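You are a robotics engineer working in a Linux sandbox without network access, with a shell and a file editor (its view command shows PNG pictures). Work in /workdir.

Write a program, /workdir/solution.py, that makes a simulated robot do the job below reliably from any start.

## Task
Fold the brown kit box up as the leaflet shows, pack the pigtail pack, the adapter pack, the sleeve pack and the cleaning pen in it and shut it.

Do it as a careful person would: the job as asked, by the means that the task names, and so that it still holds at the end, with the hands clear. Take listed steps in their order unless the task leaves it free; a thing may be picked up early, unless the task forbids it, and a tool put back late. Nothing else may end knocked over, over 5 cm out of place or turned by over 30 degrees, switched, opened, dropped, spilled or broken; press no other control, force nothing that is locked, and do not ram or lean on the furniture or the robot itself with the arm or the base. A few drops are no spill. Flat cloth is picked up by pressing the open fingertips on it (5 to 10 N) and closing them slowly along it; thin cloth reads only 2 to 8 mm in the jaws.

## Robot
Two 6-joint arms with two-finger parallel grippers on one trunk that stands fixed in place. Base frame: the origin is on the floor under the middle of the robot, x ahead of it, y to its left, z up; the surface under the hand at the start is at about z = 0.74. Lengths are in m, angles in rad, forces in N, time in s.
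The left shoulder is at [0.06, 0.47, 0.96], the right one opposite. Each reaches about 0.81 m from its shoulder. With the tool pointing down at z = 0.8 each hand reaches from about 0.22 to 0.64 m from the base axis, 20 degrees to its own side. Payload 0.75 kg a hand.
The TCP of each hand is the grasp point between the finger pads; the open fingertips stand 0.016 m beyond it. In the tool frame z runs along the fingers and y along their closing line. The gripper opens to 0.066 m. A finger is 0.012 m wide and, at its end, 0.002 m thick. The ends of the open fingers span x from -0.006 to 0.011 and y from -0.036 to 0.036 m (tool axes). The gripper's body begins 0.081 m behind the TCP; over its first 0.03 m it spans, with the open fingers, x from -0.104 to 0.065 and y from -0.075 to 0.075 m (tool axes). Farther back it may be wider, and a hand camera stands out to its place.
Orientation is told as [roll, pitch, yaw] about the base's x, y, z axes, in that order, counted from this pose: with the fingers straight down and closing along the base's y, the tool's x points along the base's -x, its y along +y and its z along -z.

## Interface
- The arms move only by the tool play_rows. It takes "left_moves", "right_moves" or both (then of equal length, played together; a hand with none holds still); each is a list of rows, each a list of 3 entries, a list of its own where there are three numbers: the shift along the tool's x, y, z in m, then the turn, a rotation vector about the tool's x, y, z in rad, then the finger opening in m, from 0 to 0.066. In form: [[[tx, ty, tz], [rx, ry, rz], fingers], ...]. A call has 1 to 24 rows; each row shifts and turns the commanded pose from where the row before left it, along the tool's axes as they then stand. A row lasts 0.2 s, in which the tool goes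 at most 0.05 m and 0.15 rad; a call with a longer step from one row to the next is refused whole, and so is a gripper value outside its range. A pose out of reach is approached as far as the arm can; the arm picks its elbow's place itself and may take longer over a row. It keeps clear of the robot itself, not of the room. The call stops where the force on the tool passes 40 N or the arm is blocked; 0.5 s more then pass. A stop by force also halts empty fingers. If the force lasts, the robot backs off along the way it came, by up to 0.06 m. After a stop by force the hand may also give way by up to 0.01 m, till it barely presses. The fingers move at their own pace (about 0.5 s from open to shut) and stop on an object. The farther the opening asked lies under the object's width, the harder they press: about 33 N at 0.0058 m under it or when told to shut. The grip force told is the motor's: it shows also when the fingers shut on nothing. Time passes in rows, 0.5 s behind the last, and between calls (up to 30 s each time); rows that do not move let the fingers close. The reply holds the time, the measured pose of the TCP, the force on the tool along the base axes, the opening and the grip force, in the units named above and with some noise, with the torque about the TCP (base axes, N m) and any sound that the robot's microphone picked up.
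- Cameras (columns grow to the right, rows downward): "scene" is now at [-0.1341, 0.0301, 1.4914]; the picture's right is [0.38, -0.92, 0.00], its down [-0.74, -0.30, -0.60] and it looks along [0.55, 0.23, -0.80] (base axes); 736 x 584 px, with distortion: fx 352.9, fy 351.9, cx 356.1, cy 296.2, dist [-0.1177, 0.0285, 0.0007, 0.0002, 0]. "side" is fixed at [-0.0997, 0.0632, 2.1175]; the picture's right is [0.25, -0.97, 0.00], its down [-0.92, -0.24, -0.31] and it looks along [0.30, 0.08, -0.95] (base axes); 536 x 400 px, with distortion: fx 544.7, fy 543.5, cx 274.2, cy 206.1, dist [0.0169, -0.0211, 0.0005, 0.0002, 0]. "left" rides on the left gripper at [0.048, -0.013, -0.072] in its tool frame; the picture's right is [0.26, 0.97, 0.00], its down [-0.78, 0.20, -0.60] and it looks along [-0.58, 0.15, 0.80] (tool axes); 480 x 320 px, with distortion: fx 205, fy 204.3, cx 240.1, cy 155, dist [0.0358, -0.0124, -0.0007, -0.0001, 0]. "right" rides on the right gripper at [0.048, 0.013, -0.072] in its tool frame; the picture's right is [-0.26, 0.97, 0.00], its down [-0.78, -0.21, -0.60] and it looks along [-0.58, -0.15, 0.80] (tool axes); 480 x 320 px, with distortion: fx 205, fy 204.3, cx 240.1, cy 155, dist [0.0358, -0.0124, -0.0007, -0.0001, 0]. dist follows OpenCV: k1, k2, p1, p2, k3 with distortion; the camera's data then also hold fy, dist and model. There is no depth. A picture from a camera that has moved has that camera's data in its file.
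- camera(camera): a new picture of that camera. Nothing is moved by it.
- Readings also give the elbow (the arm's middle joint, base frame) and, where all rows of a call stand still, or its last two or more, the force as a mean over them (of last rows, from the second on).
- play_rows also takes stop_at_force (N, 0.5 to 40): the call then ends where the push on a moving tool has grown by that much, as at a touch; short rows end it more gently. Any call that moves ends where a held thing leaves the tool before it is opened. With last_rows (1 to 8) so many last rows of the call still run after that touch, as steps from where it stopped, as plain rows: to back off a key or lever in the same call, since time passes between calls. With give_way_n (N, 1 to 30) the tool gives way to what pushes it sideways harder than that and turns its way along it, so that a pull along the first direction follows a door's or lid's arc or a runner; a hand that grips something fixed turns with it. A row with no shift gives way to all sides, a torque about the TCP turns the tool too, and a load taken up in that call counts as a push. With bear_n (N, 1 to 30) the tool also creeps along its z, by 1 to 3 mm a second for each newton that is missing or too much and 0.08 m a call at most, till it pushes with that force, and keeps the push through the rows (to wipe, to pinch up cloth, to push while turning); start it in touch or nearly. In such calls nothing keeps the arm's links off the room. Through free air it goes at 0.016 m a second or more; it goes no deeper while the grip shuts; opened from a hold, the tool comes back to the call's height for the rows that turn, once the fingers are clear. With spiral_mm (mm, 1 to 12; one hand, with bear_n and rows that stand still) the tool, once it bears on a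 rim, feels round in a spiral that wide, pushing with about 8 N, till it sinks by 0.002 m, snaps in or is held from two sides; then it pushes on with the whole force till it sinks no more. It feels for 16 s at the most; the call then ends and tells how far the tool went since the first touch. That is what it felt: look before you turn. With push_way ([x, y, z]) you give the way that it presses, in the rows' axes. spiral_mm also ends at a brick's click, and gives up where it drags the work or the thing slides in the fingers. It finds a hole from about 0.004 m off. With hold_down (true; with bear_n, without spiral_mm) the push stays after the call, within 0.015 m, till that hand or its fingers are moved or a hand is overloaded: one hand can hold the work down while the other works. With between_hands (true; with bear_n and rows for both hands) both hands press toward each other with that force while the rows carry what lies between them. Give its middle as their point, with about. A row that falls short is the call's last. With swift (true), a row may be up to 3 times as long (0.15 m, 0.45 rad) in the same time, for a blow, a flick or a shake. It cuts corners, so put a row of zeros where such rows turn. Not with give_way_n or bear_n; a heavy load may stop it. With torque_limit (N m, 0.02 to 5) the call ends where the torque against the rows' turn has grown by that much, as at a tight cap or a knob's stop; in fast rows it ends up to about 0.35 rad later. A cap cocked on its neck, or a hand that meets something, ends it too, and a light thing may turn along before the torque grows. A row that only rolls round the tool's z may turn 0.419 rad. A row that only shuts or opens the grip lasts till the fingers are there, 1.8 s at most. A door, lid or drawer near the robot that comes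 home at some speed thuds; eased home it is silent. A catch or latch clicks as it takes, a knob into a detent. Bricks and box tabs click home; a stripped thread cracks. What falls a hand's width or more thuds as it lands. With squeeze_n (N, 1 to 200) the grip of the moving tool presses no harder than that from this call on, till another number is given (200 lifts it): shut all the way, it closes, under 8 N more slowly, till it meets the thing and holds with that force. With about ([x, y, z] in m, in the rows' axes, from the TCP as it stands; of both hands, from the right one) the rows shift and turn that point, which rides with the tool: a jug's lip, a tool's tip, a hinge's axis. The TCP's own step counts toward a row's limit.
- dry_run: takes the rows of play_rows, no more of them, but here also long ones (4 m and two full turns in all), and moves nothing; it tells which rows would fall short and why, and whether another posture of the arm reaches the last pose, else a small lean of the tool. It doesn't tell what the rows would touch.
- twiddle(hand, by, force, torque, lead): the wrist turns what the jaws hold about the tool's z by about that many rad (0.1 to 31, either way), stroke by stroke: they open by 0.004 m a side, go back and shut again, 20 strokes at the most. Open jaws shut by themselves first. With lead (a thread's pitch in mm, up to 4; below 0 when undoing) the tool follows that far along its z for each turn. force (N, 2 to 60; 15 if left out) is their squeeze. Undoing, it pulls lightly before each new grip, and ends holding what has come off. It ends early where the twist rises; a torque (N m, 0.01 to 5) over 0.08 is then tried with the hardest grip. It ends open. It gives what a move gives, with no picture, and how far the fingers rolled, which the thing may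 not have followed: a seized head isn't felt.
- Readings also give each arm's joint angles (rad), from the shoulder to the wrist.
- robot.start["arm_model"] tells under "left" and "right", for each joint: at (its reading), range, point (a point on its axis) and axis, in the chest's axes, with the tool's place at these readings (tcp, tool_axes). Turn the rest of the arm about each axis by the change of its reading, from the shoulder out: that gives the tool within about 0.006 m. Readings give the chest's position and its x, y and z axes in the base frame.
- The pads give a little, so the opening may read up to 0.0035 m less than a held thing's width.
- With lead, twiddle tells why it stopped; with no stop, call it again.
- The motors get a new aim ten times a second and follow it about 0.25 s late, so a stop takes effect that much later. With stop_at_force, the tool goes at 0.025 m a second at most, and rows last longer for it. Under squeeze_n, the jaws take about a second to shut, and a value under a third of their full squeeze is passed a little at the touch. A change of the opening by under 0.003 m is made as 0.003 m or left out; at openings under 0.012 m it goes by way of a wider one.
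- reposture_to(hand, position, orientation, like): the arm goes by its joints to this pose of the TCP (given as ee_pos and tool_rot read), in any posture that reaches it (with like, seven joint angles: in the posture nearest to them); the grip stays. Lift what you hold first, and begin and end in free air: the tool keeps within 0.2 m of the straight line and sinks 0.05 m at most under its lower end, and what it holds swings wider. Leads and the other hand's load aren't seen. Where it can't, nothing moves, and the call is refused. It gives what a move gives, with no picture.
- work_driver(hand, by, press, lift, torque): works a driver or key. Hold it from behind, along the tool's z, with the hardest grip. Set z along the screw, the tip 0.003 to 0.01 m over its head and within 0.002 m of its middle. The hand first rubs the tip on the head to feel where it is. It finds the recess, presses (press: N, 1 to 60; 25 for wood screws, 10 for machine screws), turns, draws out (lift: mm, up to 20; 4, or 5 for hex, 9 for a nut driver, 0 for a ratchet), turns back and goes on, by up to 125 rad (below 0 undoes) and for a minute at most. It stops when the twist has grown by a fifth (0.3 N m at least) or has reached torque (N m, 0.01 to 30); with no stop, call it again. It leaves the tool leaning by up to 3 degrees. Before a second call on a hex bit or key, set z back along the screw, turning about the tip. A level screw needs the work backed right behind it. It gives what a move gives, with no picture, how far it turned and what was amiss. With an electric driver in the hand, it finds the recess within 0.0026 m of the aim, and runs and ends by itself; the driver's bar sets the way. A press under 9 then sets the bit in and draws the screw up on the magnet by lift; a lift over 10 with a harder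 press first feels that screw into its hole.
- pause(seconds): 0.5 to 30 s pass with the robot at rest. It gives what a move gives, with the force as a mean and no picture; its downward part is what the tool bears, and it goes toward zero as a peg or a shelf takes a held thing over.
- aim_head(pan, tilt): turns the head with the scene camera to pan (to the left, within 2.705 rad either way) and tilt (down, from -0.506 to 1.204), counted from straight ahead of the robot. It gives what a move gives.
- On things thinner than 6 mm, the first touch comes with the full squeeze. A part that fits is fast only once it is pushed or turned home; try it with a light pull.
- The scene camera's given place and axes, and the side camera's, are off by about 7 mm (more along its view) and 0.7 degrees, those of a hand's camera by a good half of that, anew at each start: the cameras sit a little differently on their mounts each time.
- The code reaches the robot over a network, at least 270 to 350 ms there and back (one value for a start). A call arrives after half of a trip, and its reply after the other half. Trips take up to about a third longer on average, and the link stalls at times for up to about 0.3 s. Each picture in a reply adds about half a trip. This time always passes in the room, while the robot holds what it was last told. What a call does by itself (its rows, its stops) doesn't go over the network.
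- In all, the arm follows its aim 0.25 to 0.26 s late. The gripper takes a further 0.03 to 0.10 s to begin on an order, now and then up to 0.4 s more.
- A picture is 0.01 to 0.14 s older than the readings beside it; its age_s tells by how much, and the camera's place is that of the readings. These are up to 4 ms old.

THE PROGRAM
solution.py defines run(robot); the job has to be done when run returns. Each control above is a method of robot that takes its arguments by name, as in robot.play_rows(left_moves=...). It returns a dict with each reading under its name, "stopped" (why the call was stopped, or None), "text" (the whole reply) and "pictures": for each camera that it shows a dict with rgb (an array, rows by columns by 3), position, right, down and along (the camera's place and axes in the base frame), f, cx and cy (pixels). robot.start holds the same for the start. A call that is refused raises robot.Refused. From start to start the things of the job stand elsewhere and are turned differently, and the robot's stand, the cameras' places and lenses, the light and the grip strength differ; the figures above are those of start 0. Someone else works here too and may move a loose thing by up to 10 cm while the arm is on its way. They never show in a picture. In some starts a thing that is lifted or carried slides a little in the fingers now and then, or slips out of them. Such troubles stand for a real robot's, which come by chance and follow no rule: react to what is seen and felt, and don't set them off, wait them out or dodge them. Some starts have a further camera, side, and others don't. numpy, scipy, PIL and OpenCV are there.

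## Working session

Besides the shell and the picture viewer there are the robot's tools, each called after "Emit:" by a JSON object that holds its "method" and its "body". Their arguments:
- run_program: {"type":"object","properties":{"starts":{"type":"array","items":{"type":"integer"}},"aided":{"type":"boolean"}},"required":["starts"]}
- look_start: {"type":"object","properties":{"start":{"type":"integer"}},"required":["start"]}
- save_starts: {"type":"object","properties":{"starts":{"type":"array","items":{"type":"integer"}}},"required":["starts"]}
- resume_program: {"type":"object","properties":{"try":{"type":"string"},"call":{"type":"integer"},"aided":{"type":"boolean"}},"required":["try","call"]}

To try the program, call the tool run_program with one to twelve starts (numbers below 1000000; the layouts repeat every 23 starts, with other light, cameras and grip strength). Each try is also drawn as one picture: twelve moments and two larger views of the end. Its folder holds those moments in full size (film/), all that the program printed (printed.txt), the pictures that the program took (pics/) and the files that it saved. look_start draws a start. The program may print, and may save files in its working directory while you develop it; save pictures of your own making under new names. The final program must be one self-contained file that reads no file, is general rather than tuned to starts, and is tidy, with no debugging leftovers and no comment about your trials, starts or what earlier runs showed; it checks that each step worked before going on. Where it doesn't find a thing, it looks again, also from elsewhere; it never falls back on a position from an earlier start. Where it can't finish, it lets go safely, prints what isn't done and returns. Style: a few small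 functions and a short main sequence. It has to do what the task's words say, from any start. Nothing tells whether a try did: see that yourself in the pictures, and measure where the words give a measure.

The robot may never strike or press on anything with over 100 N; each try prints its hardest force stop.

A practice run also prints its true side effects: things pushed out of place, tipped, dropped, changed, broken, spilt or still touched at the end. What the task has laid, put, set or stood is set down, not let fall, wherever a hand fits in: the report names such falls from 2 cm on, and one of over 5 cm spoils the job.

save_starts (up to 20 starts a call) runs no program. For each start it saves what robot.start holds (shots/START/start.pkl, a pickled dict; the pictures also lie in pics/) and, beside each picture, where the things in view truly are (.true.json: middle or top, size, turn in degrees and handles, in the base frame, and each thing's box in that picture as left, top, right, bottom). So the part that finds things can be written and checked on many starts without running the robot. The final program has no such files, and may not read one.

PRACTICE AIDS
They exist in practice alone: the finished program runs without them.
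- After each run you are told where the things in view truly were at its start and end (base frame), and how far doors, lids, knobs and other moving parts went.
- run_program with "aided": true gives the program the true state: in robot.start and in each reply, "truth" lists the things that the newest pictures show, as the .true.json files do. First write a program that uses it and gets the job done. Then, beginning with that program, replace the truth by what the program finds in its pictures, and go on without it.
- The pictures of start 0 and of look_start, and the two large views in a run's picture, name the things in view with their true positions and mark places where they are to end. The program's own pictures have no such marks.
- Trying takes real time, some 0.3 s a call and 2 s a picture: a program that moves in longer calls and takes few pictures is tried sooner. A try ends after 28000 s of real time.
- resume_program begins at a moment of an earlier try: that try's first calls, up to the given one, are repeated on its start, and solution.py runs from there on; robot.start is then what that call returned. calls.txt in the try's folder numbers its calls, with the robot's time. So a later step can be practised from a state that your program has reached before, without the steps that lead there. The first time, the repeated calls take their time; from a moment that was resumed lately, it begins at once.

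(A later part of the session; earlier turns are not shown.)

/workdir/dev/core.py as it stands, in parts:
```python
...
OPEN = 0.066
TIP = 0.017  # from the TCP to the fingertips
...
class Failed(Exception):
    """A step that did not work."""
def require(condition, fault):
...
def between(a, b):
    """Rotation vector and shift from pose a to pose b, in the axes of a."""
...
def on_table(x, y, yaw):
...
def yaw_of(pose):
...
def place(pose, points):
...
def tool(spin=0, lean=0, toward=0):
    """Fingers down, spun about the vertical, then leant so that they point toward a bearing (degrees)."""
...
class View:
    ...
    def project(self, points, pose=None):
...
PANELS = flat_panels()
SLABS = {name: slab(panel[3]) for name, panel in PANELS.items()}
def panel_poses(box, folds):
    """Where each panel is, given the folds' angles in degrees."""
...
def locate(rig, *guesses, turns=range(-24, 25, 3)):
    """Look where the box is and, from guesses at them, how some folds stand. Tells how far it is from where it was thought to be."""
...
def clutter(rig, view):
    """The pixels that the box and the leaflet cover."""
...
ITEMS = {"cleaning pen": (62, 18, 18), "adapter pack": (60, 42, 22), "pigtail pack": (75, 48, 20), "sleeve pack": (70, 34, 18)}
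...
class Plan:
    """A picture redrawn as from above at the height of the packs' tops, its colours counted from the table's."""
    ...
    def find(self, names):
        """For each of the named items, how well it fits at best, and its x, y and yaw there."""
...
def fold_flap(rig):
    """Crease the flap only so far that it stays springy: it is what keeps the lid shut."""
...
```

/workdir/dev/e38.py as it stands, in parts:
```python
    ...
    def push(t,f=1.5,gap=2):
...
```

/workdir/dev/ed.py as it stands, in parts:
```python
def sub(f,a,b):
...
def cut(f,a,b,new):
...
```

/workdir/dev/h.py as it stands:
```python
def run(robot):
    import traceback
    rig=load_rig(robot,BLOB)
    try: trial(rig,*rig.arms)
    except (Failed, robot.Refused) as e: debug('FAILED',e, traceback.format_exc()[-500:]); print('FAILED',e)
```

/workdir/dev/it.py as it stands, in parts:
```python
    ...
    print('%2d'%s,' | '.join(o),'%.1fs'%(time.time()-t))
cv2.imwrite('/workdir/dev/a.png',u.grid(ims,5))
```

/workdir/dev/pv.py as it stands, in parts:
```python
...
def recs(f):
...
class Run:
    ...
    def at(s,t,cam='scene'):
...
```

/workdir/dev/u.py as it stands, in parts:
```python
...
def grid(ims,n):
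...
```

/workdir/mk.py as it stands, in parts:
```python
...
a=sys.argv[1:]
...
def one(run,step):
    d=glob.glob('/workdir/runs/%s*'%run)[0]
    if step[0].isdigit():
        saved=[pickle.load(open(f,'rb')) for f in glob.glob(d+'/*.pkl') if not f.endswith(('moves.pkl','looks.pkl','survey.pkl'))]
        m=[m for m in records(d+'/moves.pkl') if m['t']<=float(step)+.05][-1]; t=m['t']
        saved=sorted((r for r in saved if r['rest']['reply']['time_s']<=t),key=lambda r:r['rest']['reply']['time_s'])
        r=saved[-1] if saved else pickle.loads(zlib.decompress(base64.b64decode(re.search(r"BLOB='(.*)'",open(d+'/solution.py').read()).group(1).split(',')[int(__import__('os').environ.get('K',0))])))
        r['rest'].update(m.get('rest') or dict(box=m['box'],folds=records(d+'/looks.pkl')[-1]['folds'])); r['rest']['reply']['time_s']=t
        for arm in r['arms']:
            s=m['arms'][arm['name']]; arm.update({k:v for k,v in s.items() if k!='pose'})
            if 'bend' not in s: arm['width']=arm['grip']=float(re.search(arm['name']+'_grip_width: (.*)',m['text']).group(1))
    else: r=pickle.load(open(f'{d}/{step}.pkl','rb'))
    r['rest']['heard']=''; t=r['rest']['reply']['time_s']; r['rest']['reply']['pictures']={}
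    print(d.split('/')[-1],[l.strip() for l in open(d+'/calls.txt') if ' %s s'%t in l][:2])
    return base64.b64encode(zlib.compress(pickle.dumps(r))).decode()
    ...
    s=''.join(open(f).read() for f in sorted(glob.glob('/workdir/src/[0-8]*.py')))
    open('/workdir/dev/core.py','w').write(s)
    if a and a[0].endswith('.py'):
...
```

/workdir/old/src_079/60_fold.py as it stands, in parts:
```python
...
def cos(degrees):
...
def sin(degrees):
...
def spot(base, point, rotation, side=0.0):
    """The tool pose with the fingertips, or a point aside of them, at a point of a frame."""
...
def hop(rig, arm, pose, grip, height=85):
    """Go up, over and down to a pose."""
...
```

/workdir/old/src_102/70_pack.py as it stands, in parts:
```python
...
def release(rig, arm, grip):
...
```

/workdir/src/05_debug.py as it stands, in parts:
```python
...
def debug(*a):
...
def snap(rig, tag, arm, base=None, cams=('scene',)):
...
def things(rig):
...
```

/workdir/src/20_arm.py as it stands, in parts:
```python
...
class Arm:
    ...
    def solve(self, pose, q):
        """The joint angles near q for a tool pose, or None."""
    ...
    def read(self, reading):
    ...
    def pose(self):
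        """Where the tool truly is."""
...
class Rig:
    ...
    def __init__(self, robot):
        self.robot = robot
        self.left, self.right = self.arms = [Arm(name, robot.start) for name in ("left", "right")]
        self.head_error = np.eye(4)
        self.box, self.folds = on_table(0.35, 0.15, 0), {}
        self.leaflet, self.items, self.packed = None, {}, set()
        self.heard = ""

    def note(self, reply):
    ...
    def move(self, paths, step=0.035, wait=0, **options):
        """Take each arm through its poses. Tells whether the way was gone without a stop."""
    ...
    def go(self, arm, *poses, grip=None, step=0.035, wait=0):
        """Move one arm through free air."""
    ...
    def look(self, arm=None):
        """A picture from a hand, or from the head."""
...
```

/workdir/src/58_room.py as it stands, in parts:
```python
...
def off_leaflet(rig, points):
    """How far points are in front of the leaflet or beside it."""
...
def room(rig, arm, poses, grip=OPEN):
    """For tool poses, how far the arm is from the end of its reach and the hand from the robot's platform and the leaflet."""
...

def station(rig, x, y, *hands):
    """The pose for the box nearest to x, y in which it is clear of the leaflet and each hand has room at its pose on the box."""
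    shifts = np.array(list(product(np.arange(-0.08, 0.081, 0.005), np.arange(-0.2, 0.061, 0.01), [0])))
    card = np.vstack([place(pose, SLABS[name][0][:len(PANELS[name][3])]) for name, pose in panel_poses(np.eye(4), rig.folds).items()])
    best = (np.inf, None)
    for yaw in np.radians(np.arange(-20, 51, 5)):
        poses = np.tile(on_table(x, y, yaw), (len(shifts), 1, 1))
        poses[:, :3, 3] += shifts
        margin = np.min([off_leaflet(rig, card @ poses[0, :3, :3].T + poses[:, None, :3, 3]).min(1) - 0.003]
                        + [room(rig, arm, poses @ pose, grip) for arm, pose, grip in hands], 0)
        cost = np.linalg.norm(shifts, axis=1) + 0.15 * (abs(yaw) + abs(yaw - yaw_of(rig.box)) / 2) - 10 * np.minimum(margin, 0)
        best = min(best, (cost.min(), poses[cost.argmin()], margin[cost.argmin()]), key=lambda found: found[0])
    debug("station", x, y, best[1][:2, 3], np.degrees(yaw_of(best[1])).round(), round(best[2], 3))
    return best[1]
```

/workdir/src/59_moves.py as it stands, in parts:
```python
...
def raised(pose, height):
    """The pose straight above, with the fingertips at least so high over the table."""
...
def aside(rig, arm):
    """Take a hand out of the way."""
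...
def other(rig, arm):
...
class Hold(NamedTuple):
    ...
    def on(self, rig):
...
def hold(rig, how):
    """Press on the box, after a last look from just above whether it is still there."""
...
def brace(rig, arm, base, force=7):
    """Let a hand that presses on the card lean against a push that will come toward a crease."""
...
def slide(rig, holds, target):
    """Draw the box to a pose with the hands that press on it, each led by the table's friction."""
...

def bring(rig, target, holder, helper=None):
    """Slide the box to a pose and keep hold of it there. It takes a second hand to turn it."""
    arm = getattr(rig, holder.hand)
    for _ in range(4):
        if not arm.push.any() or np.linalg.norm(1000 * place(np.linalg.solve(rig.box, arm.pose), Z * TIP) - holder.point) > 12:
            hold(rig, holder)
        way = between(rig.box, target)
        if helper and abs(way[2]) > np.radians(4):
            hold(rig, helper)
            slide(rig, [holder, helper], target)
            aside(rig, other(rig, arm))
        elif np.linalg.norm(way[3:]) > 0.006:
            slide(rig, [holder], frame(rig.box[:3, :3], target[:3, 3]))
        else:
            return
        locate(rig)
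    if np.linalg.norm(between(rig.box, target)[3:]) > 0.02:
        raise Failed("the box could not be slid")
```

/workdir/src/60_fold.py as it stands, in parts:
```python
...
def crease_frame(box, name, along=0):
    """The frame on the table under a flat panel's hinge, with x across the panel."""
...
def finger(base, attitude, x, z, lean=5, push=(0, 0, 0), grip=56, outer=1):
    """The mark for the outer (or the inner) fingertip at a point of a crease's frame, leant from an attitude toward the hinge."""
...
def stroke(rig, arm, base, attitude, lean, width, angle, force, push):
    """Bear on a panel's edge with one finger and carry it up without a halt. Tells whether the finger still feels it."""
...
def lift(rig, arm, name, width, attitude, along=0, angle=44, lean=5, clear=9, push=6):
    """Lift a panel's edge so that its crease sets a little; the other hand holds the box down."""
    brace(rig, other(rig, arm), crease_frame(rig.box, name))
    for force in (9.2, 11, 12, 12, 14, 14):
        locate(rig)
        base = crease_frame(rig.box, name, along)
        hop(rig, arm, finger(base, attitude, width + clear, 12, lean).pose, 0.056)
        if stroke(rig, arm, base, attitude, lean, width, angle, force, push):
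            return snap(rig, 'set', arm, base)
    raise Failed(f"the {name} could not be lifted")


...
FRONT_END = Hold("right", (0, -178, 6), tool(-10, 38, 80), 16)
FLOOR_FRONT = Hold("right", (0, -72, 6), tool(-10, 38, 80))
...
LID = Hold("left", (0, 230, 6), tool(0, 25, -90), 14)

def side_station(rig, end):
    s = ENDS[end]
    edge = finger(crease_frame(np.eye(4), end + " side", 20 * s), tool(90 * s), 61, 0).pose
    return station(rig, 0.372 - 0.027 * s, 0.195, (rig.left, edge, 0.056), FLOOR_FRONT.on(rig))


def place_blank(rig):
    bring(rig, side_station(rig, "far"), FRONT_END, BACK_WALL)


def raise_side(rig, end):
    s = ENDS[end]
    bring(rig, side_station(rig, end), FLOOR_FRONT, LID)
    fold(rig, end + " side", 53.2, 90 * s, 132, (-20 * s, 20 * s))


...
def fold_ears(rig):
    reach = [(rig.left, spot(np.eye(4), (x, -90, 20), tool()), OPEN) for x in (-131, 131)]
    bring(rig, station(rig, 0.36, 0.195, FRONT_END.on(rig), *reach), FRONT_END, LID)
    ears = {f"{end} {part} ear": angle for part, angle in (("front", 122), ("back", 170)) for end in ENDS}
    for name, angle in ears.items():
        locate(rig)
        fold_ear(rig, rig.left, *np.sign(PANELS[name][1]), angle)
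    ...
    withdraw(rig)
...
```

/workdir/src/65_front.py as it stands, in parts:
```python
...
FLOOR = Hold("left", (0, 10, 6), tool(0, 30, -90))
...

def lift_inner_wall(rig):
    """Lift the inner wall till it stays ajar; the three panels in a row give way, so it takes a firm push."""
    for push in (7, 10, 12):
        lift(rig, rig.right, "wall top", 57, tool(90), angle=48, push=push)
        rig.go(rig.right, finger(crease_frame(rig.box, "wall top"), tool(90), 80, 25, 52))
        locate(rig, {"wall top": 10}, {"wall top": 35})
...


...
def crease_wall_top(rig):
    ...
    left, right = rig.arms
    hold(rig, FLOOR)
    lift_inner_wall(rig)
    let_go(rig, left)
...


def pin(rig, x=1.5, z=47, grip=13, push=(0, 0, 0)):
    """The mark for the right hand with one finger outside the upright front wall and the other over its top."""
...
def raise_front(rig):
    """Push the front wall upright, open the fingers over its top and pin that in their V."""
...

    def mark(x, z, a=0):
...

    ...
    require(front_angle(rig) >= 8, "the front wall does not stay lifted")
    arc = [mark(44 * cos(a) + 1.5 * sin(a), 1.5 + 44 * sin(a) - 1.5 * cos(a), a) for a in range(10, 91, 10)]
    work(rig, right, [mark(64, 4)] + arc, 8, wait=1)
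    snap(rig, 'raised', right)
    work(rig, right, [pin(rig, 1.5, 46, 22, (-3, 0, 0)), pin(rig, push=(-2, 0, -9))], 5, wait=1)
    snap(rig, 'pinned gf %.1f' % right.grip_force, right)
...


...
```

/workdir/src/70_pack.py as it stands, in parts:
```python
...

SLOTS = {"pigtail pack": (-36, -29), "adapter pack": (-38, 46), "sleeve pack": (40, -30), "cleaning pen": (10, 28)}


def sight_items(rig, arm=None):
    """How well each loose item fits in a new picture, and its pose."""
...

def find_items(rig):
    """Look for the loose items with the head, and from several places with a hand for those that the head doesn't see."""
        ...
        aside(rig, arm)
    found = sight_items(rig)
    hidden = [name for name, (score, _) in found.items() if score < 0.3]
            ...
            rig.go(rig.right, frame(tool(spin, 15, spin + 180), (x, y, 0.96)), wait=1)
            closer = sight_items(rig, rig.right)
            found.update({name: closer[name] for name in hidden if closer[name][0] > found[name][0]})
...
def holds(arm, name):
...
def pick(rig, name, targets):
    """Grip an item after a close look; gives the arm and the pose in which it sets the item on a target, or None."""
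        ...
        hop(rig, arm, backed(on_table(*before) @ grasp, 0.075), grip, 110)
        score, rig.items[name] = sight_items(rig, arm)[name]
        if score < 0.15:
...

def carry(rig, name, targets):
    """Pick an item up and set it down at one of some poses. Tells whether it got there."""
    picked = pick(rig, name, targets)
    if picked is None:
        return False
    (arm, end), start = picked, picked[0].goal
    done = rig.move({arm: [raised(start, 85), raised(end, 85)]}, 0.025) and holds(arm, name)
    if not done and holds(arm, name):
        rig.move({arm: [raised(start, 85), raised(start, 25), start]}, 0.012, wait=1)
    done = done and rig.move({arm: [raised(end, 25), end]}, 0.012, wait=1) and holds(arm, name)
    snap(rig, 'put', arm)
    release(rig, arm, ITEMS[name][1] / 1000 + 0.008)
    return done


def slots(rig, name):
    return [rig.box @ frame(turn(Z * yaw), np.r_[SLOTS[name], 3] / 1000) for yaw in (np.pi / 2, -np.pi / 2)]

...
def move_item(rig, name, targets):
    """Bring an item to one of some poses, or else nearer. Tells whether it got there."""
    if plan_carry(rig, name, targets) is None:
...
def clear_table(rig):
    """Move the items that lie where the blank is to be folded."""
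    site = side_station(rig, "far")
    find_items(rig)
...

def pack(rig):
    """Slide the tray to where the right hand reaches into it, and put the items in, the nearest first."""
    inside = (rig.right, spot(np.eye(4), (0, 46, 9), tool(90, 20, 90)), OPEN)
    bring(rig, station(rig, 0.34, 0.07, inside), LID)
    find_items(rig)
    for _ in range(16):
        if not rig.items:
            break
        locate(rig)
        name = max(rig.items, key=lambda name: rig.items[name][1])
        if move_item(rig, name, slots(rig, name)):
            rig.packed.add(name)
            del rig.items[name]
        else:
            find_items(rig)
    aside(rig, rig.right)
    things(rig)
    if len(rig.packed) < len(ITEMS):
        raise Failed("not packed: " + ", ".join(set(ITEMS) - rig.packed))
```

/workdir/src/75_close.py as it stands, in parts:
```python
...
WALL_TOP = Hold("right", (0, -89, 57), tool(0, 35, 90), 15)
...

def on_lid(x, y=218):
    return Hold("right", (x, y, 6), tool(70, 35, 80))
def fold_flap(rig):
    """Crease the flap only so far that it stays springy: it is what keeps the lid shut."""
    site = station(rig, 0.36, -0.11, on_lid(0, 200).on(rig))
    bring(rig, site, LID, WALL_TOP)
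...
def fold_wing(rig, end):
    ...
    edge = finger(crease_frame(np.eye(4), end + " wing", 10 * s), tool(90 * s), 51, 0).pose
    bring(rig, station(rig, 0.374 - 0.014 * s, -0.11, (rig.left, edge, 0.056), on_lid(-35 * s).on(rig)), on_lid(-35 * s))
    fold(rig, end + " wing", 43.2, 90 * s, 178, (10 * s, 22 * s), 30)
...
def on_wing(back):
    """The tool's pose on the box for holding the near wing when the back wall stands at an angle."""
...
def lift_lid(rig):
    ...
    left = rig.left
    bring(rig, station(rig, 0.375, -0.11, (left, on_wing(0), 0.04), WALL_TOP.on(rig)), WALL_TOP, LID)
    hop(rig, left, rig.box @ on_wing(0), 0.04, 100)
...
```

```bash
cd /workdir; ./mk.py; cat > dev/t10.py <<'E'
"""the packed tray as the head sees it"""
import sys; sys.path.insert(0,'/workdir/dev')
from pv import *
from u import grid
ims=[]
for d in sorted(glob.glob('/workdir/runs/11[01]*')):
    if not os.path.exists(d+'/fold_flap.pkl'): continue
    t=pickle.load(open(d+'/fold_flap.pkl','rb'))['rest']['reply']['time_s']
    r=Run(os.path.basename(d)); L=[l for l in recs(d+'/looks.pkl') if l['arm'] is None and l['t']>=t][0]
    v,b,f=r.at(L['t'])
    c=v.project(C.place(b,(0,0,.03))).astype(int); h=int(.13*v.focus[0]/.9)+8
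    im=cv2.resize(v.rgb[c[1]-h:c[1]+h,c[0]-h:c[0]+h,::-1],(300,300),interpolation=cv2.INTER_CUBIC); cv2.putText(im,d[-2:],(4,14),0,.5,(0,255,255)); ims.append(im)
cv2.imwrite('/workdir/dev/a.png',grid(ims,4))
E
python3 dev/t10.py
```

```text
Traceback (most recent call last):
  File "/workdir/dev/t10.py", line 9, in <module>
    r=Run(os.path.basename(d)); L=[l for l in recs(d+'/looks.pkl') if l['arm'] is None and l['t']>=t][0]
                                                                                           ^^^^^^^^^
TypeError: '>=' not supported between instances of 'NoneType' and 'float'
```

View /workdir/dev/a.png

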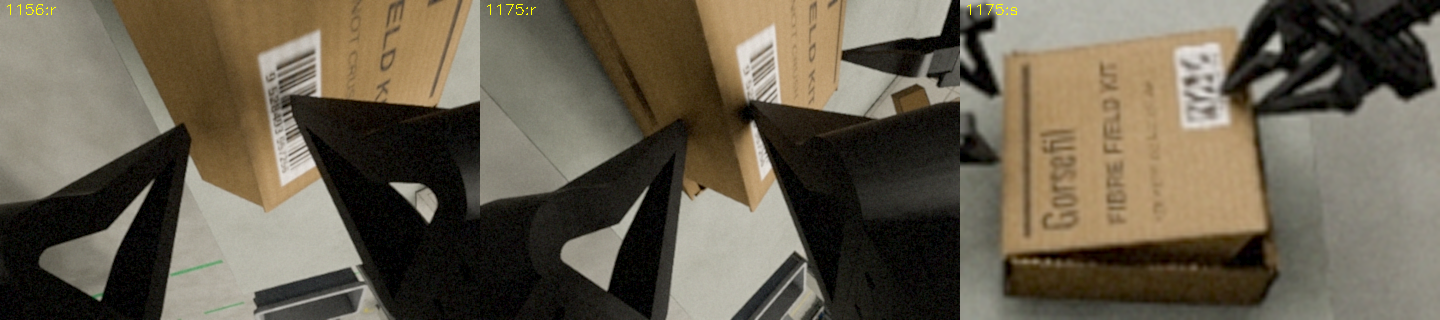

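```bash
cd /workdir; sed -i "s/and l\['t'\]>=t/and (l['t'] or 0)>=t/" dev/t10.py; python3 dev/t10.py
```

```text
Traceback (most recent call last):
  File "/workdir/dev/t10.py", line 9, in <module>
    r=Run(os.path.basename(d)); L=[l for l in recs(d+'/looks.pkl') if l['arm'] is None and (l['t'] or 0)>=t][0]
                                  ~~~~~~~~~~~~~~~~~~~~~~~~~~~~~~~~~~~~~~~~~~~~~~~~~~~~~~~~~~~~~~~~~~~~~~~~~~^^^
IndexError: list index out of range
```

View /workdir/dev/a.png

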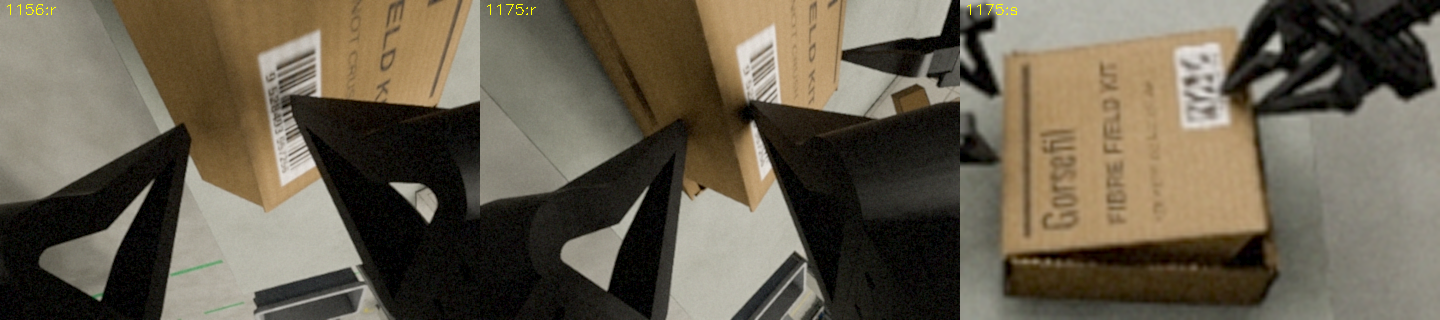

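```bash
cd /workdir; python3 - <<'E'
s=open('dev/t10.py').read()
s=s.replace("(l['t'] or 0)>=t][0]\n","(l['t'] or 0)>=t][:1]\n    if not L: print('none',d,t); continue\n    L=L[0]\n")
open('dev/t10.py','w').write(s)
E
python3 dev/t10.py; ls -la dev/a.png
```

```text
none /workdir/runs/110_start55 721.3
none /workdir/runs/110_start57 760.4
none /workdir/runs/110_start58 690.6
none /workdir/runs/110_start60 755.9
-rw-r--r-- 1 agent agent 888143 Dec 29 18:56 dev/a.png
```

View /workdir/dev/a.png

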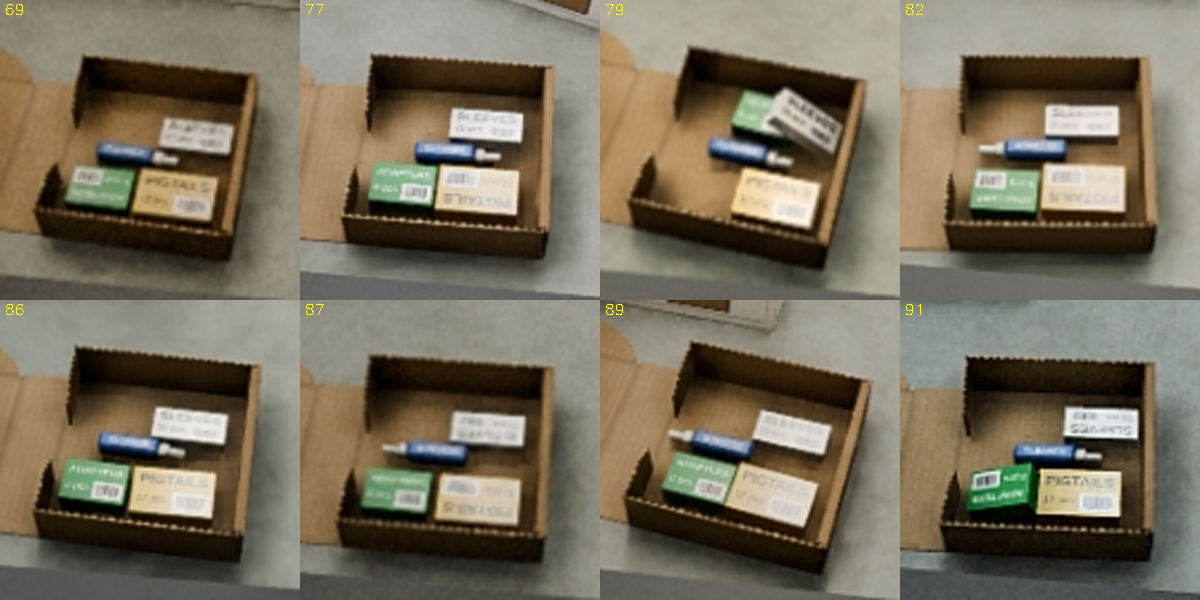

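```bash
cd /workdir; cat > dev/t11.py <<'E'
"""items in the true box's frame after packing"""
import sys; sys.path.insert(0,'/workdir/dev')
from pv import *
for d in sorted(glob.glob('/workdir/runs/%s*'%sys.argv[1])):
    if not os.path.exists(d+'/fold_flap.pkl'): continue
    t=pickle.load(open(d+'/fold_flap.pkl','rb'))['rest']['reply']['time_s']
    L=[l for l in recs(d+'/looks.pkl') if l['arm'] is None and (l['t'] or 0)>=t and l['truth']]
    for l in L[:1]+L[-5:-4]:
        T={t['name']:t for t in l['truth']}; b=T['brown kit box']; inv=np.linalg.inv(C.on_table(*b['centre'][:2],np.radians(b['yaw'])))
        print(d[-2:],l['t'],*['%s %s %d/%d'%(n[:3],(1000*C.place(inv,T[n]['centre'])).round().astype(int),(T[n]['yaw']-b['yaw'])%180-90,T[n]['tilt']) for n in C.SLOTS if n in T])
E
python3 dev/t11.py 111
```

```text
69 879.4 pig [-40 -32  13] 0/0 ada [-42  41  14] 0/0 sle [ 32 -40  12] 0/0 cle [ 4 15 12] -1/0
69 1074.5 pig [-39 -26  13] -1/0 ada [-37  43  14] 0/0 sle [ 34 -36  12] 0/0 cle [ 6 19 12] -1/0
77 765.2 pig [-35 -28  13] 0/0 ada [-36  42  14] -1/0 sle [ 40 -30  12] 0/0 cle [ 8 -4 12] 0/0
77 993.4 pig [-39 -24  13] -2/0 ada [-34  43  14] -2/0 sle [ 38 -27  12] -1/0 cle [ 8 -1 12] -1/0
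79 1143.7 pig [-39 -35  13] 1/0 ada [49 -2 14] -4/0 sle [ 43 -42  29] -4/32 cle [ 7  3 12] 1/0
79 1514.5 pig [-38 -28  13] -2/0 ada [52  5 14] -4/0 sle [ 44 -44  26] -4/25 cle [ 7  6 12] -2/0
82 837.8 pig [-35 -31  13] -1/0 ada [-40  41  14] -2/0 sle [ 40 -28  12] 0/0 cle [10 27 12] 0/0
82 1207.3 pig [-38 -25  13] -3/0 ada [-40  43  14] -3/0 sle [ 39 -25  12] -2/0 cle [11 28 12] -1/0
86 1022.1 pig [-40 -26  13] 2/0 ada [-39  46  14] -1/0 sle [ 37 -31  12] 0/0 cle [10 12 12] -2/0
86 1237.5 pig [-40 -22  13] 1/0 ada [-36  46  14] -1/0 sle [ 39 -29  12] -1/0 cle [12 13 12] -2/0
87 832.5 pig [-42 -32  13] 0/0 ada [-41  44  14] -1/0 sle [ 37 -33  12] 1/0 cle [ 9 25 12] -1/0
87 1257.3 pig [-44 -44  13] 0/0 ada [-38  24  14] 0/0 sle [ 36 -34  12] -2/0 cle [11 24 12] -3/0
89 901.0 pig [-36 -31  13] -1/0 ada [-39  38  14] 0/0 sle [ 37 -29  12] 1/0 cle [ 7 43 12] 0/0
89 1281.3 pig [-38 -26  13] -3/0 ada [-37  42  14] -3/0 sle [ 37 -24  12] 1/0 cle [ 9 45 12] 0/0
91 847.0 pig [-37 -27  13] 0/0 ada [-41  41  24] -1/20 sle [ 43 -45  12] -1/0 cle [ 8 -5 12] 0/0
91 1028.4 pig [-41 -25  13] -1/0 ada [-42  43  14] -2/0 sle [ 43 -42  12] -1/0 cle [ 9 -3 12] -1/0
```

```bash
cd /workdir; cat > dev/t10.py <<'E'
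"""items in the tray as the head finds them"""
import sys; sys.path.insert(0,'/workdir/dev')
from pv import *
import types
for d in sorted(glob.glob('/workdir/runs/111*')):
    if not os.path.exists(d+'/fold_flap.pkl'): continue
    r=Run(os.path.basename(d))
    for key in ('pack','fold_flap'):
        S=pickle.load(open(d+'/%s.pkl'%key,'rb'))['rest']; t=S['reply']['time_s']
        L=[l for l in recs(d+'/looks.pkl') if l['arm'] is None and (l['t'] or 0)>=t-(.1 if key=='fold_flap' else 1)][0]
        if key=='fold_flap': L=[l for l in recs(d+'/looks.pkl') if l['arm'] is None and (l['t'] or 0)>=t][0]
        v,b,f=r.at(L['t']); rig=types.SimpleNamespace(box=S['box'],folds=S['folds'],leaflet=S['leaflet'])
        m=C.clutter(rig,v)
        cv2.fillConvexPoly(m,cv2.convexHull(v.project(C.place(rig.box,[(x,y,.055) for x in (-.085,.085) for y in (-.08,.085)])).astype(np.int32)),0)
        F=C.Plan(v,m).find(list(C.ITEMS)); T={t['name']:t for t in L['truth']}; inv=np.linalg.inv(rig.box)
        print(d[-2:],key,*['%s %.2f %s%s'%(n[:3],s,(1000*C.place(inv,np.r_[p[:2],.75])[:2]).round().astype(int),'' if n not in T else ' e%.0f'%(1000*np.linalg.norm(p[:2]-T[n]['centre'][:2]))) for n,(s,p) in F.items()])
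E
python3 dev/t10.py
```

```text
69 pack cle 0.67 [ -61 -313] e14 ada 0.56 [ 107 -296] e7 pig 0.60 [  60 -355] e6 sle 0.57 [ -97 -240] e4
69 fold_flap cle 0.40 [ 1 23] e4 ada 0.31 [-33 -16] e64 pig 0.36 [-45  47] e75 sle 0.46 [ 33 -37] e7
77 pack cle 0.69 [  88 -342] e24 ada 0.46 [ -26 -258] e9 pig 0.57 [ -82 -421] e10 sle 0.39 [ 180 -440] e14
77 fold_flap cle 0.37 [-2 10] e21 ada 0.45 [-35  44] e8 pig 0.29 [104 -38] e144 sle 0.58 [ 40 -28] e10
79 pack cle 0.53 [  60 -335] e18 ada 0.51 [ 213 -201] e3 pig 0.56 [ 189 -301] e1 sle 0.57 [  -8 -344] e2
79 fold_flap cle 0.50 [15 -2] e7 ada 0.15 [109  30] e66 pig 0.26 [30 25] e89 sle 0.48 [-31 -32] e78
82 pack cle 0.57 [   8 -241] e6 ada 0.65 [  61 -350] e6 pig 0.59 [ 163 -315] e5 sle 0.64 [ -80 -341] e6
82 fold_flap cle 0.42 [ 4 19] e6 ada 0.44 [-34  42] e9 pig 0.50 [-30 -31] e7 sle 0.51 [ 44 -26] e7
86 pack cle 0.59 [ 160 -355] e19 ada 0.60 [  -3 -337] e10 pig 0.66 [ 231 -375] e11 sle 0.61 [  95 -381] e10
86 fold_flap cle 0.35 [ 1 23] e15 ada 0.49 [-33  48] e11 pig 0.21 [-34 -25] e10 sle 0.60 [ 41 -29] e9
87 pack cle 0.61 [ -61 -362] e13 ada 0.50 [  26 -267] e6 pig 0.65 [ 103 -311] e5 sle 0.58 [ 206 -283] e5
87 fold_flap cle 0.38 [-6 12] e20 ada 0.49 [-37  49] e11 pig 0.23 [102 -27] e150 sle 0.53 [ 38 -32] e8
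89 pack cle 0.74 [  82 -364] e16 ada 0.59 [  50 -443] e7 pig 0.65 [ 159 -431] e7 sle 0.54 [ -55 -371] e5
89 fold_flap cle 0.45 [ 9 37] e2 ada 0.42 [-36  41] e7 pig 0.37 [ 30 -28] e65 sle 0.37 [-26 -29] e64
91 pack cle 0.75 [  18 -373] e17 ada 0.66 [  63 -308] e1 pig 0.69 [ 258 -146] e2 sle 0.74 [ -32 -244] e2
91 fold_flap cle 0.00 [-40  43] e64 ada 0.49 [-33  43] e10 pig 0.53 [-33 -25] e6 sle 0.62 [ 44 -42] e2
```

```bash
cd /workdir/dev; cat ed.py; cat fake.py | head -80; python3 - <<'E'
from ed import *
cut('58_room.py','def station(rig, x, y, *hands):',None,'''class Site(NamedTuple):
    """Near where the box is to lie, and what has to be reached there: each an arm, its pose on the box and its opening."""
    x: float
    y: float
    hands: list


def station(rig, site, turning=False):
    """The pose for the box nearest to a site in which it is clear of the leaflet and the hands have room."""
    shifts = np.array(list(product(np.arange(-0.08, 0.081, 0.005), np.arange(-0.2, 0.061, 0.01), [0])))
    card = np.vstack([place(pose, SLABS[name][0][:len(PANELS[name][3])]) for name, pose in panel_poses(np.eye(4), rig.folds).items()])
    best = (np.inf, None)
    for yaw in np.radians(np.arange(-20, 51, 5)) if turning else [yaw_of(rig.box)]:
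        poses = np.tile(on_table(site.x, site.y, yaw), (len(shifts), 1, 1))
        poses[:, :3, 3] += shifts
        margin = np.min([off_leaflet(rig, card @ poses[0, :3, :3].T + poses[:, None, :3, 3]).min(1) - 0.003]
                        + [room(rig, arm, poses @ pose, grip) for arm, pose, grip in site.hands], 0)
        cost = np.linalg.norm(shifts, axis=1) + 0.15 * (abs(yaw) + abs(yaw - yaw_of(rig.box)) / 2) - 10 * np.minimum(margin, 0)
        best = min(best, (cost.min(), poses[cost.argmin()], margin[cost.argmin()]), key=lambda found: found[0])
    debug("station", site.x, site.y, best[1][:2, 3], np.degrees(yaw_of(best[1])).round(), round(best[2], 3))
    return best[1]


def off_site(rig, site):
    return np.linalg.norm((station(rig, site) - rig.box)[:3, 3])
''')
cut('59_moves.py','def bring(rig, target, holder, helper=None):',None,'''def bring(rig, site, holder, helper=None, within=0.007):
    """Slide the box to a site and keep hold of it there. It takes a second hand to turn it."""
    arm, rig.site, rig.holder = getattr(rig, holder.hand), site, holder
    for _ in range(4):
        if not arm.push.any() or np.linalg.norm(1000 * place(np.linalg.solve(rig.box, arm.pose), Z * TIP) - holder.point) > 12:
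            hold(rig, holder)
        target = station(rig, site, helper is not None)
        if abs(between(rig.box, target)[2]) > np.radians(4):
            hold(rig, helper)
            slide(rig, [holder, helper], target)
            aside(rig, other(rig, arm))
        elif off_site(rig, site) > within:
            slide(rig, [holder], station(rig, site))
        else:
            return
        locate(rig)
    require(off_site(rig, site) < 0.02, "the box could not be slid")
''')
sub('60_fold.py','''    brace(rig, other(rig, arm), crease_frame(rig.box, name))
    for force in (9.2, 11, 12, 12, 14, 14):
        locate(rig)
''','''    for force in (9.2, 11, 12, 12, 14, 14):
        rig.go(arm, raised(arm.goal, 85))
        locate(rig)
        bring(rig, rig.site, rig.holder, within=0.014)
        brace(rig, other(rig, arm), crease_frame(rig.box, name))
        locate(rig)
''')
sub('60_fold.py','def side_station(rig, end):','def side_site(rig, end):')
sub('60_fold.py','return station(rig, 0.372 - 0.027 * s, 0.195, (rig.left, edge, 0.056), FLOOR_FRONT.on(rig))','return Site(0.372 - 0.027 * s, 0.195, [(rig.left, edge, 0.056), FLOOR_FRONT.on(rig)])')
sub('60_fold.py','bring(rig, side_station(rig, "far")','bring(rig, side_site(rig, "far")')
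sub('60_fold.py','bring(rig, side_station(rig, end)','bring(rig, side_site(rig, end)')
sub('60_fold.py','station(rig, 0.36, 0.195, FRONT_END.on(rig), *reach)','Site(0.36, 0.195, [FRONT_END.on(rig), *reach])')
sub('70_pack.py','site = side_station(rig, "far")','site = station(rig, side_site(rig, "far"), True)')
sub('65_front.py','''def lift_inner_wall(rig):''','''def front_site(rig):
    edge = finger(crease_frame(np.eye(4), "wall top"), tool(90), 66, 0).pose
    return Site(0.36, 0.19, [(rig.right, edge, 0.056), FLOOR.on(rig)])


def lift_inner_wall(rig):''')
sub('65_front.py','''    hold(rig, FLOOR)
    lift_inner_wall(rig)''','''    bring(rig, front_site(rig), FLOOR, within=0.012)
    lift_inner_wall(rig)''')
sub('65_front.py','''    hold(rig, FLOOR)
    raise_front(rig)''','''    bring(rig, front_site(rig), FLOOR, within=0.012)
    raise_front(rig)''')
sub('65_front.py','mark(44 * cos(a) + 1.5 * sin(a), 1.5 + 44 * sin(a) - 1.5 * cos(a), a)','mark(42 * cos(a) + 1.5 * sin(a), 1.5 + 42 * sin(a) - 1.5 * cos(a), a)')
sub('65_front.py','pin(rig, 1.5, 46, 22, (-3, 0, 0))','pin(rig, 1.5, 44, 22, (-3, 0, 0))')
sub('75_close.py','site = station(rig, 0.36, -0.11, on_lid(0, 200).on(rig))','site = Site(0.36, -0.11, [on_lid(0, 200).on(rig)])')
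sub('75_close.py','station(rig, 0.374 - 0.014 * s, -0.11, (rig.left, edge, 0.056), on_lid(-35 * s).on(rig))','Site(0.374 - 0.014 * s, -0.11, [(rig.left, edge, 0.056), on_lid(-35 * s).on(rig)])')
sub('75_close.py','station(rig, 0.375, -0.11, (left, on_wing(0), 0.04), WALL_TOP.on(rig))','Site(0.375, -0.11, [(left, on_wing(0), 0.04), WALL_TOP.on(rig)])')
sub('75_close.py','def on_lid(x, y=218):','def on_lid(x, y=208):')
sub('20_arm.py','''        self.leaflet, self.items, self.packed = None, {}, set()
''','''        self.leaflet, self.items, self.packed = None, {}, set()
        self.site = self.holder = None
''')
E
```

```text
def sub(f,a,b):
    f='/workdir/src/'+f+('' if f.endswith('.py') else '.py'); s=open(f).read(); assert s.count(a)==1,(f,a,s.count(a)); open(f,'w').write(s.replace(a,b))
def cut(f,a,b,new):
    f='/workdir/src/'+f+('' if f.endswith('.py') else '.py'); s=open(f).read(); i=s.index(a); j=s.index(b,i) if b else len(s); open(f,'w').write(s[:i]+new+s[j:])
#!/usr/bin/env python3
"""fake.py layouts...: plan the whole job without a robot; tells the closest approach to joint limits, the other hand, the platform and the leaflet"""
import sys,os,json,time,numpy as np
sys.path.insert(0,'/workdir/dev'); import u
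os.makedirs('/tmp/fake',exist_ok=True); os.chdir('/tmp/fake')
G={'__name__':'s'}; exec(compile(open('/workdir/solution.py').read(),'solution.py','exec'),G)
V='-v' in sys.argv; rows=[0]; seen={}
def balls(arm,q,g):
    pose,axes,pts=arm.chain(q+arm.offset); h=g*500; s=1 if arm.name=='right' else -1
    B=[(0,k*(h+y),z,r) for k in(-1,1) for y,z,r in((2,14,3),(6,-2,7),(10,-18,11),(15,-36,16),(18,-58,20))]
    B+=[(x,y,-97,17) for y in(-60,-30,0,30,60) for x in(-12,12)]+[(-83,y,z,20) for y in(-5,5) for z in(-98,-108)]+[(-50,0,-110,15),(53,13*s,-78,14),(35,13*s,-95,10)]+[(0,0,z,34) for z in(-130,-165,-200)]
    B=np.array(B)/1000; P=G['place'](pose,B[:,:3]); w=G['place'](pose,(0,0,-.2))
    F=np.array([w+(pts[2]-w)*t for t in np.linspace(0,1,8)])
    return np.vstack([P,F]),np.r_[B[:,3],[.035]*8]
def where():
    f=sys._getframe(2); o=[]
    while f.f_code.co_name not in('run','<module>'): o.append(f.f_code.co_name+(':%d'%f.f_lineno if V else '')); f=f.f_back
    return '<'.join(n for n in o if n.split(':')[0] not in('go','work'))
def move(self,paths,step=0.035,wait=0,**o):
    plans={a:a.plan(m,step) for a,m in paths.items()}; n=max(map(len,plans.values())); worst=gap=plat=leaf=9
    for k in range(n):
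        for arm,plan in plans.items():
            arm.sq=o.get("squeeze_n",getattr(arm,"sq",200)); q,p,g=plan[min(k,len(plan)-1)]
            arm.row(q,p,g); c=arm.solve(arm.command,q)
            worst=min(worst,-1 if c is None else (np.ptp(arm.limits,axis=1)/2-np.abs(c-arm.limits.mean(1))).min())
            arm.q=arm.aim; arm.grip_force=5; arm.width=.056 if arm.grip==0 and getattr(arm,"sq",200)<10 else arm.grip
        if k%2 and k<n-1: continue
        (A,ra),(B,rb)=S=[balls(a,a.aim,a.width) for a in self.arms]
        gap=min(gap,(np.linalg.norm(A[:,None]-B,axis=2)-ra[:,None]-rb).min())
        for P,r in S:
            plat=min(plat,(np.hypot(np.maximum(P[:,0]-.16,0),np.maximum(P[:,2]-.83,0))-r).min())
            if self.leaflet is not None: leaf=min(leaf,(np.maximum(G['off_leaflet'](self,P)*.866,P[:,2]-1.0)-r).min())
    for tag,v,lim in(('LIMIT',worst,.005),('GAP',gap,.008),('PLATFORM',plat,.003),('LEAFLET',leaf,.003)):
        if v<lim: k=(tag,'+'.join(a.name[0] for a in plans),where()); seen[k]=min(seen.get(k,9),round(v,3))
    rows[0]+=n+wait+4; self.reply=dict(stopped=None,time_s=0,text=''); self.heard='click'
    return True
G['Rig'].move=move; G['Arm'].grip_force=5
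for n in ('save_rig','snap','things','check'): G[n]=lambda *a,**k:None
G['locate']=lambda rig,*g,**k:(g and rig.folds.update(g[-1] if 'wall top' in g[0] else g[0])) or 0
G['holds']=G['require']=G['ear_shows']=lambda *a:True
G['Rig'].look=lambda *a:None
G['debug']=lambda *a:print(*a) if a[0] in('FAILED',) or V or a[0]=='station' and a[-1]<-.001 else None
lay=json.load(open('/workdir/dev/lay.json')); leaf=json.load(open('/workdir/dev/leaf.json'))
G['sight_items']=lambda rig,arm=None:{n:(1,p.copy()) for n,p in world.items() if n not in rig.packed}
carry,press=G['carry'],G['press']
def carry2(rig,name,targets):
    way=G['plan_carry'](rig,name,targets); ok=carry(rig,name,targets); p=way[3]@np.linalg.inv(way[2]); world[name]=np.r_[p[:2,3],G['yaw_of'](p)]; told.append(name[:3]+way[0].name[0].upper()); return ok
G['carry']=carry2
draw=G['draw_nearer']
def draw2(rig,name):
    G['snap']=lambda rig,tag,arm,*a:tag=='drawn' and world[name].__setitem__(slice(0,2),G['place'](arm.goal,(0,0,.017))[:2]); draw(rig,name); G['snap']=lambda *a:None; told.append('draw-'+name[:3])
G['draw_nearer']=draw2
for s in [a for a in sys.argv[1:] if a.isdigit()]:
    class Robot:
        start=u.start(int(s)); Refused=KeyError
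        def __getattr__(s,n): return lambda **k:{}
    rig=G['Rig'](Robot()); L=lay[s]; b=L['brown kit box']; rig.box=G['on_table'](b[0],b[1],np.radians(b[2])); rig.leaflet=G['on_table'](*leaf[s])
    world={n:np.array([p[0],p[1],np.radians(p[2])]) for n,p in L.items() if 'box' not in n}; rows[0]=0; seen={}; told=[]; t=time.time()
    G['park'](rig); seen={}
    try:
        for name,step in list(G['STEPS'].items())[1:]: step(rig)
    except G['Failed'] as e: print('FAILED',name,e)
    print('layout',s,'about %d s'%(rows[0]*.2),*told,'(%.0f s)'%(time.time()-t))
    for k,v in seen.items(): print('   ',v,*k)
```

```bash
cd /workdir/dev; python3 - <<'E'
from ed import *
cut('60_fold.py','''    for force in (9.2, 11, 12, 12, 14, 14):''','''    raise Failed(f"the {name} could not be lifted")''','''    for force in (9.2, 11, 12, 12, 14, 14):
        brace(rig, other(rig, arm), crease_frame(rig.box, name))
        locate(rig)
        base = crease_frame(rig.box, name, along)
        hop(rig, arm, finger(base, attitude, width + clear, 12, lean).pose, 0.056)
        if stroke(rig, arm, base, attitude, lean, width, angle, force, push):
            return snap(rig, 'set', arm, base)
        rig.go(arm, raised(arm.goal, 85))
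        locate(rig)
        bring(rig, rig.site, rig.holder, within=0.014)
''')
sub('65_front.py','''    for push in (7, 10, 12):
''','''    for push in (7, 10, 12):
        bring(rig, front_site(rig), FLOOR, within=0.012)
''')
sub('65_front.py','''    bring(rig, front_site(rig), FLOOR, within=0.012)
    lift_inner_wall(rig)''','''    lift_inner_wall(rig)''')
sub('70_pack.py','SLOTS = {"pigtail pack": (-36, -29), "adapter pack": (-38, 46),','SLOTS = {"pigtail pack": (-36, -30), "adapter pack": (-38, 51),')
cut('70_pack.py','def sight_items(rig, arm=None):','def find_items','''def sight_items(rig, names, arm=None):
    """How well each of some items fits beside the box in a new picture, and its pose."""
    view = rig.look(arm)
    return Plan(view, clutter(rig, view)).find(names)


def loose(rig):
    return [name for name in ITEMS if name not in rig.packed]


''')
sub('70_pack.py','found = sight_items(rig)','found = sight_items(rig, loose(rig))')
sub('70_pack.py','closer = sight_items(rig, rig.right)','closer = sight_items(rig, loose(rig), rig.right)')
sub('70_pack.py','sight_items(rig, arm)[name]','sight_items(rig, loose(rig), arm)[name]')
cut('70_pack.py','def carry(rig, name, targets):','def slots','''def carry(rig, name, targets):
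    """Pick an item up and set it down at one of some poses, or back if the box is moved meanwhile. Tells whether it came down near one."""
    picked = pick(rig, name, targets)
    if picked is None:
        return False
    (arm, end), start = picked, picked[0].goal
    over = rig.move({arm: [raised(start, 85), raised(end, 85)]}, 0.025)
    if holds(arm, name):
        way = [raised(end, 25), end] if over and locate(rig) < 0.012 else [raised(start, 85), raised(start, 25), start]
        rig.move({arm: way}, 0.012, wait=1)
    snap(rig, 'put', arm)
    there = np.linalg.norm((arm.pose - end)[:2, 3]) < 0.04
    release(rig, arm, ITEMS[name][1] / 1000 + 0.008)
    return there


''')
cut('70_pack.py','def pack(rig):',None,'''def pack(rig):
    """Slide the tray to where the right hand reaches into it, and put the items in, the nearest first."""
    site = Site(0.34, 0.07, [(rig.right, spot(np.eye(4), (0, 51, 9), tool(90, 20, 90)), OPEN)])
    rig.items = {}
    for _ in range(16):
        locate(rig)
        if off_site(rig, site) > 0.02:
            aside(rig, rig.right)
            bring(rig, site, LID)
            rig.items = {}
        if not rig.items:
            find_items(rig)
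        name = max(rig.items, key=lambda name: rig.items[name][1], default=None)
        if name and move_item(rig, name, slots(rig, name)):
            rig.packed.add(name)
            del rig.items[name]
        else:
            rig.items = {}
        if not name or not loose(rig):
            break
    aside(rig, rig.right)
    things(rig)
    locate(rig)
    rig.packed -= {name for name, (score, _) in sight_items(rig, ITEMS).items() if score > 0.45 and not loose(rig)}
    require(not loose(rig), "not packed: " + ", ".join(loose(rig)))
''')
E
grep -n "rig.items" ../src/*.py | cut -c1-150
```

```text
../src/05_debug.py:50:        pickle.dump(dict(box=rig.box, t=rig.reply['time_s'], stopped=rig.reply['stopped'], text=rig.reply['text'], options=optio
../src/58_room.py:37:    return np.min([np.ones(points.shape[:-1])] + [off_item(name, pose, points) for name, pose in rig.items.items() if name != but
../src/70_pack.py:29:    rig.items = {name: pose for name, (score, pose) in found.items() if score > 0.15}
../src/70_pack.py:30:    debug('items', {n[:3]: p.round(3) for n, p in rig.items.items()})
../src/70_pack.py:35:    item, ways = on_table(*rig.items[name]), []
../src/70_pack.py:59:        way, before = plan_carry(rig, name, targets), rig.items[name]
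../src/70_pack.py:65:        score, rig.items[name] = sight_items(rig, loose(rig), arm)[name]
../src/70_pack.py:68:        moved = between(on_table(*before), on_table(*rig.items[name]))
../src/70_pack.py:69:        rig.items[name][2] = before[2] + (moved[2] + np.pi / 2) % np.pi - np.pi / 2
../src/70_pack.py:70:        if np.linalg.norm(moved[3:]) < 0.015 and abs(rig.items[name][2] - before[2]) < 0.25:
../src/70_pack.py:71:            start = on_table(*rig.items[name]) @ grasp
../src/70_pack.py:73:                snap(rig, 'at item', arm, on_table(*rig.items[name]))
../src/70_pack.py:75:                snap(rig, 'gripped', arm, on_table(*rig.items[name]))
../src/70_pack.py:103:    top = np.r_[rig.items[name][:2], TABLE + ITEMS[name][2] / 1000 + 0.002]
../src/70_pack.py:154:    known = [place(rig.box, RIM), place(rig.leaflet, [(0, -0.2, 0), (0, 0.2, 0)])] + [outline(*item)[0] for item in rig.items.it
../src/70_pack.py:157:        blocking = sorted((off_work(site, outline(name, pose)).min(), name) for name, pose in rig.items.items())
../src/70_pack.py:170:    rig.items = {}
../src/70_pack.py:176:            rig.items = {}
../src/70_pack.py:177:        if not rig.items:
../src/70_pack.py:179:        name = max(rig.items, key=lambda name: rig.items[name][1], default=None)
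../src/70_pack.py:182:            del rig.items[name]
../src/70_pack.py:184:            rig.items = {}
```

```bash
cd /workdir/dev; python3 - <<'E'
from ed import *
cut('70_pack.py','def carry(rig, name, targets):','def slots','''def carry(rig, name, targets):
    """Pick an item up and set it down at one of some poses, or back if the box is moved meanwhile. Tells whether it is in the tray."""
    picked = pick(rig, name, targets)
    if picked is None:
        return False
    (arm, end), start = picked, picked[0].goal
    over = rig.move({arm: [raised(start, 85), raised(end, 85)]}, 0.025)
    if holds(arm, name):
        way = [raised(end, 25), end] if over and locate(rig) < 0.012 else [raised(start, 85), raised(start, 25), start]
        rig.move({arm: way}, 0.012, wait=1)
    snap(rig, 'put', arm)
    inside = np.abs(between(rig.box, arm.pose)[3:5]).max() < 0.085
    release(rig, arm, ITEMS[name][1] / 1000 + 0.008)
    return inside


''')
sub('70_pack.py','"""Bring an item to one of some poses, or else nearer. Tells whether it got there."""','"""Bring an item to one of some poses, or else nearer. Tells whether it is in the tray."""')
cut('70_pack.py','def pack(rig):',None,'''def pack_one(rig):
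    """Slide the tray to where the right hand reaches into it, and put the nearest item in."""
    site = Site(0.34, 0.07, [(rig.right, spot(np.eye(4), (0, 51, 9), tool(90, 20, 90)), OPEN)])
    locate(rig)
    if off_site(rig, site) > 0.02:
        aside(rig, rig.right)
        bring(rig, site, LID)
        rig.items = {}
    if not rig.items:
        find_items(rig)
    require(rig.items, "not found: " + ", ".join(loose(rig)))
    name = max(rig.items, key=lambda name: rig.items[name][1])
    if move_item(rig, name, slots(rig, name)):
        rig.packed.add(name)
        del rig.items[name]
    else:
        rig.items = {}


def pack(rig):
    """Put the items in, and look that none is left on the table."""
    rig.items = {}
    for _ in range(14):
        if loose(rig):
            pack_one(rig)
    aside(rig, rig.right)
    things(rig)
    if not loose(rig):
        rig.packed -= {name for name, (score, _) in sight_items(rig, ITEMS).items() if score > 0.45}
    require(not loose(rig), "not packed: " + ", ".join(loose(rig)))
''')
E
cd ..; ./mk.py; sed -i "s/^        cv2.fillConvexPoly(m.*$//; s/for key in ('pack','fold_flap')/for key in ('fold_flap',)/" dev/t10.py; python3 dev/t10.py
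```

```text
69 fold_flap cle 0.00 [-349 -143] e384 ada 0.00 [-349 -143] e355 pig 0.01 [-104  -90] e85 sle 0.09 [-105 -100] e147
77 fold_flap cle 0.00 [-350  -67] e359 ada 0.00 [-350  -67] e328 pig 0.04 [-109  -55] e74 sle 0.05 [-106  -66] e145
79 fold_flap cle 0.00 [-325 -125] e358 ada 0.00 [-325 -125] e396 pig 0.00 [-325 -125] e303 sle 0.08 [-115   61] e192
82 fold_flap cle 0.00 [-342  -54] e358 ada 0.00 [-342  -54] e313 pig 0.00 [-342  -54] e305 sle 0.06 [-103  -99] e157
86 fold_flap cle 0.00 [-338  -92] e359 ada 0.00 [-338  -92] e325 pig 0.00 [-338  -92] e302 sle 0.00 [-338  -92] e376
87 fold_flap cle 0.00 [-346  -74] e365 ada 0.00 [-346  -74] e323 pig 0.00 [-346  -74] e302 sle 0.00 [  26 -394] e367
89 fold_flap cle 0.00 [-326 -124] e373 ada 0.00 [-326 -124] e330 pig 0.00 [-326 -124] e305 sle 0.08 [ -94 -126] e161
91 fold_flap cle 0.00 [-342  -67] e354 ada 0.00 [-342  -67] e319 pig 0.00 [-342  -67] e306 sle 0.00 [  27 -419] e379
```

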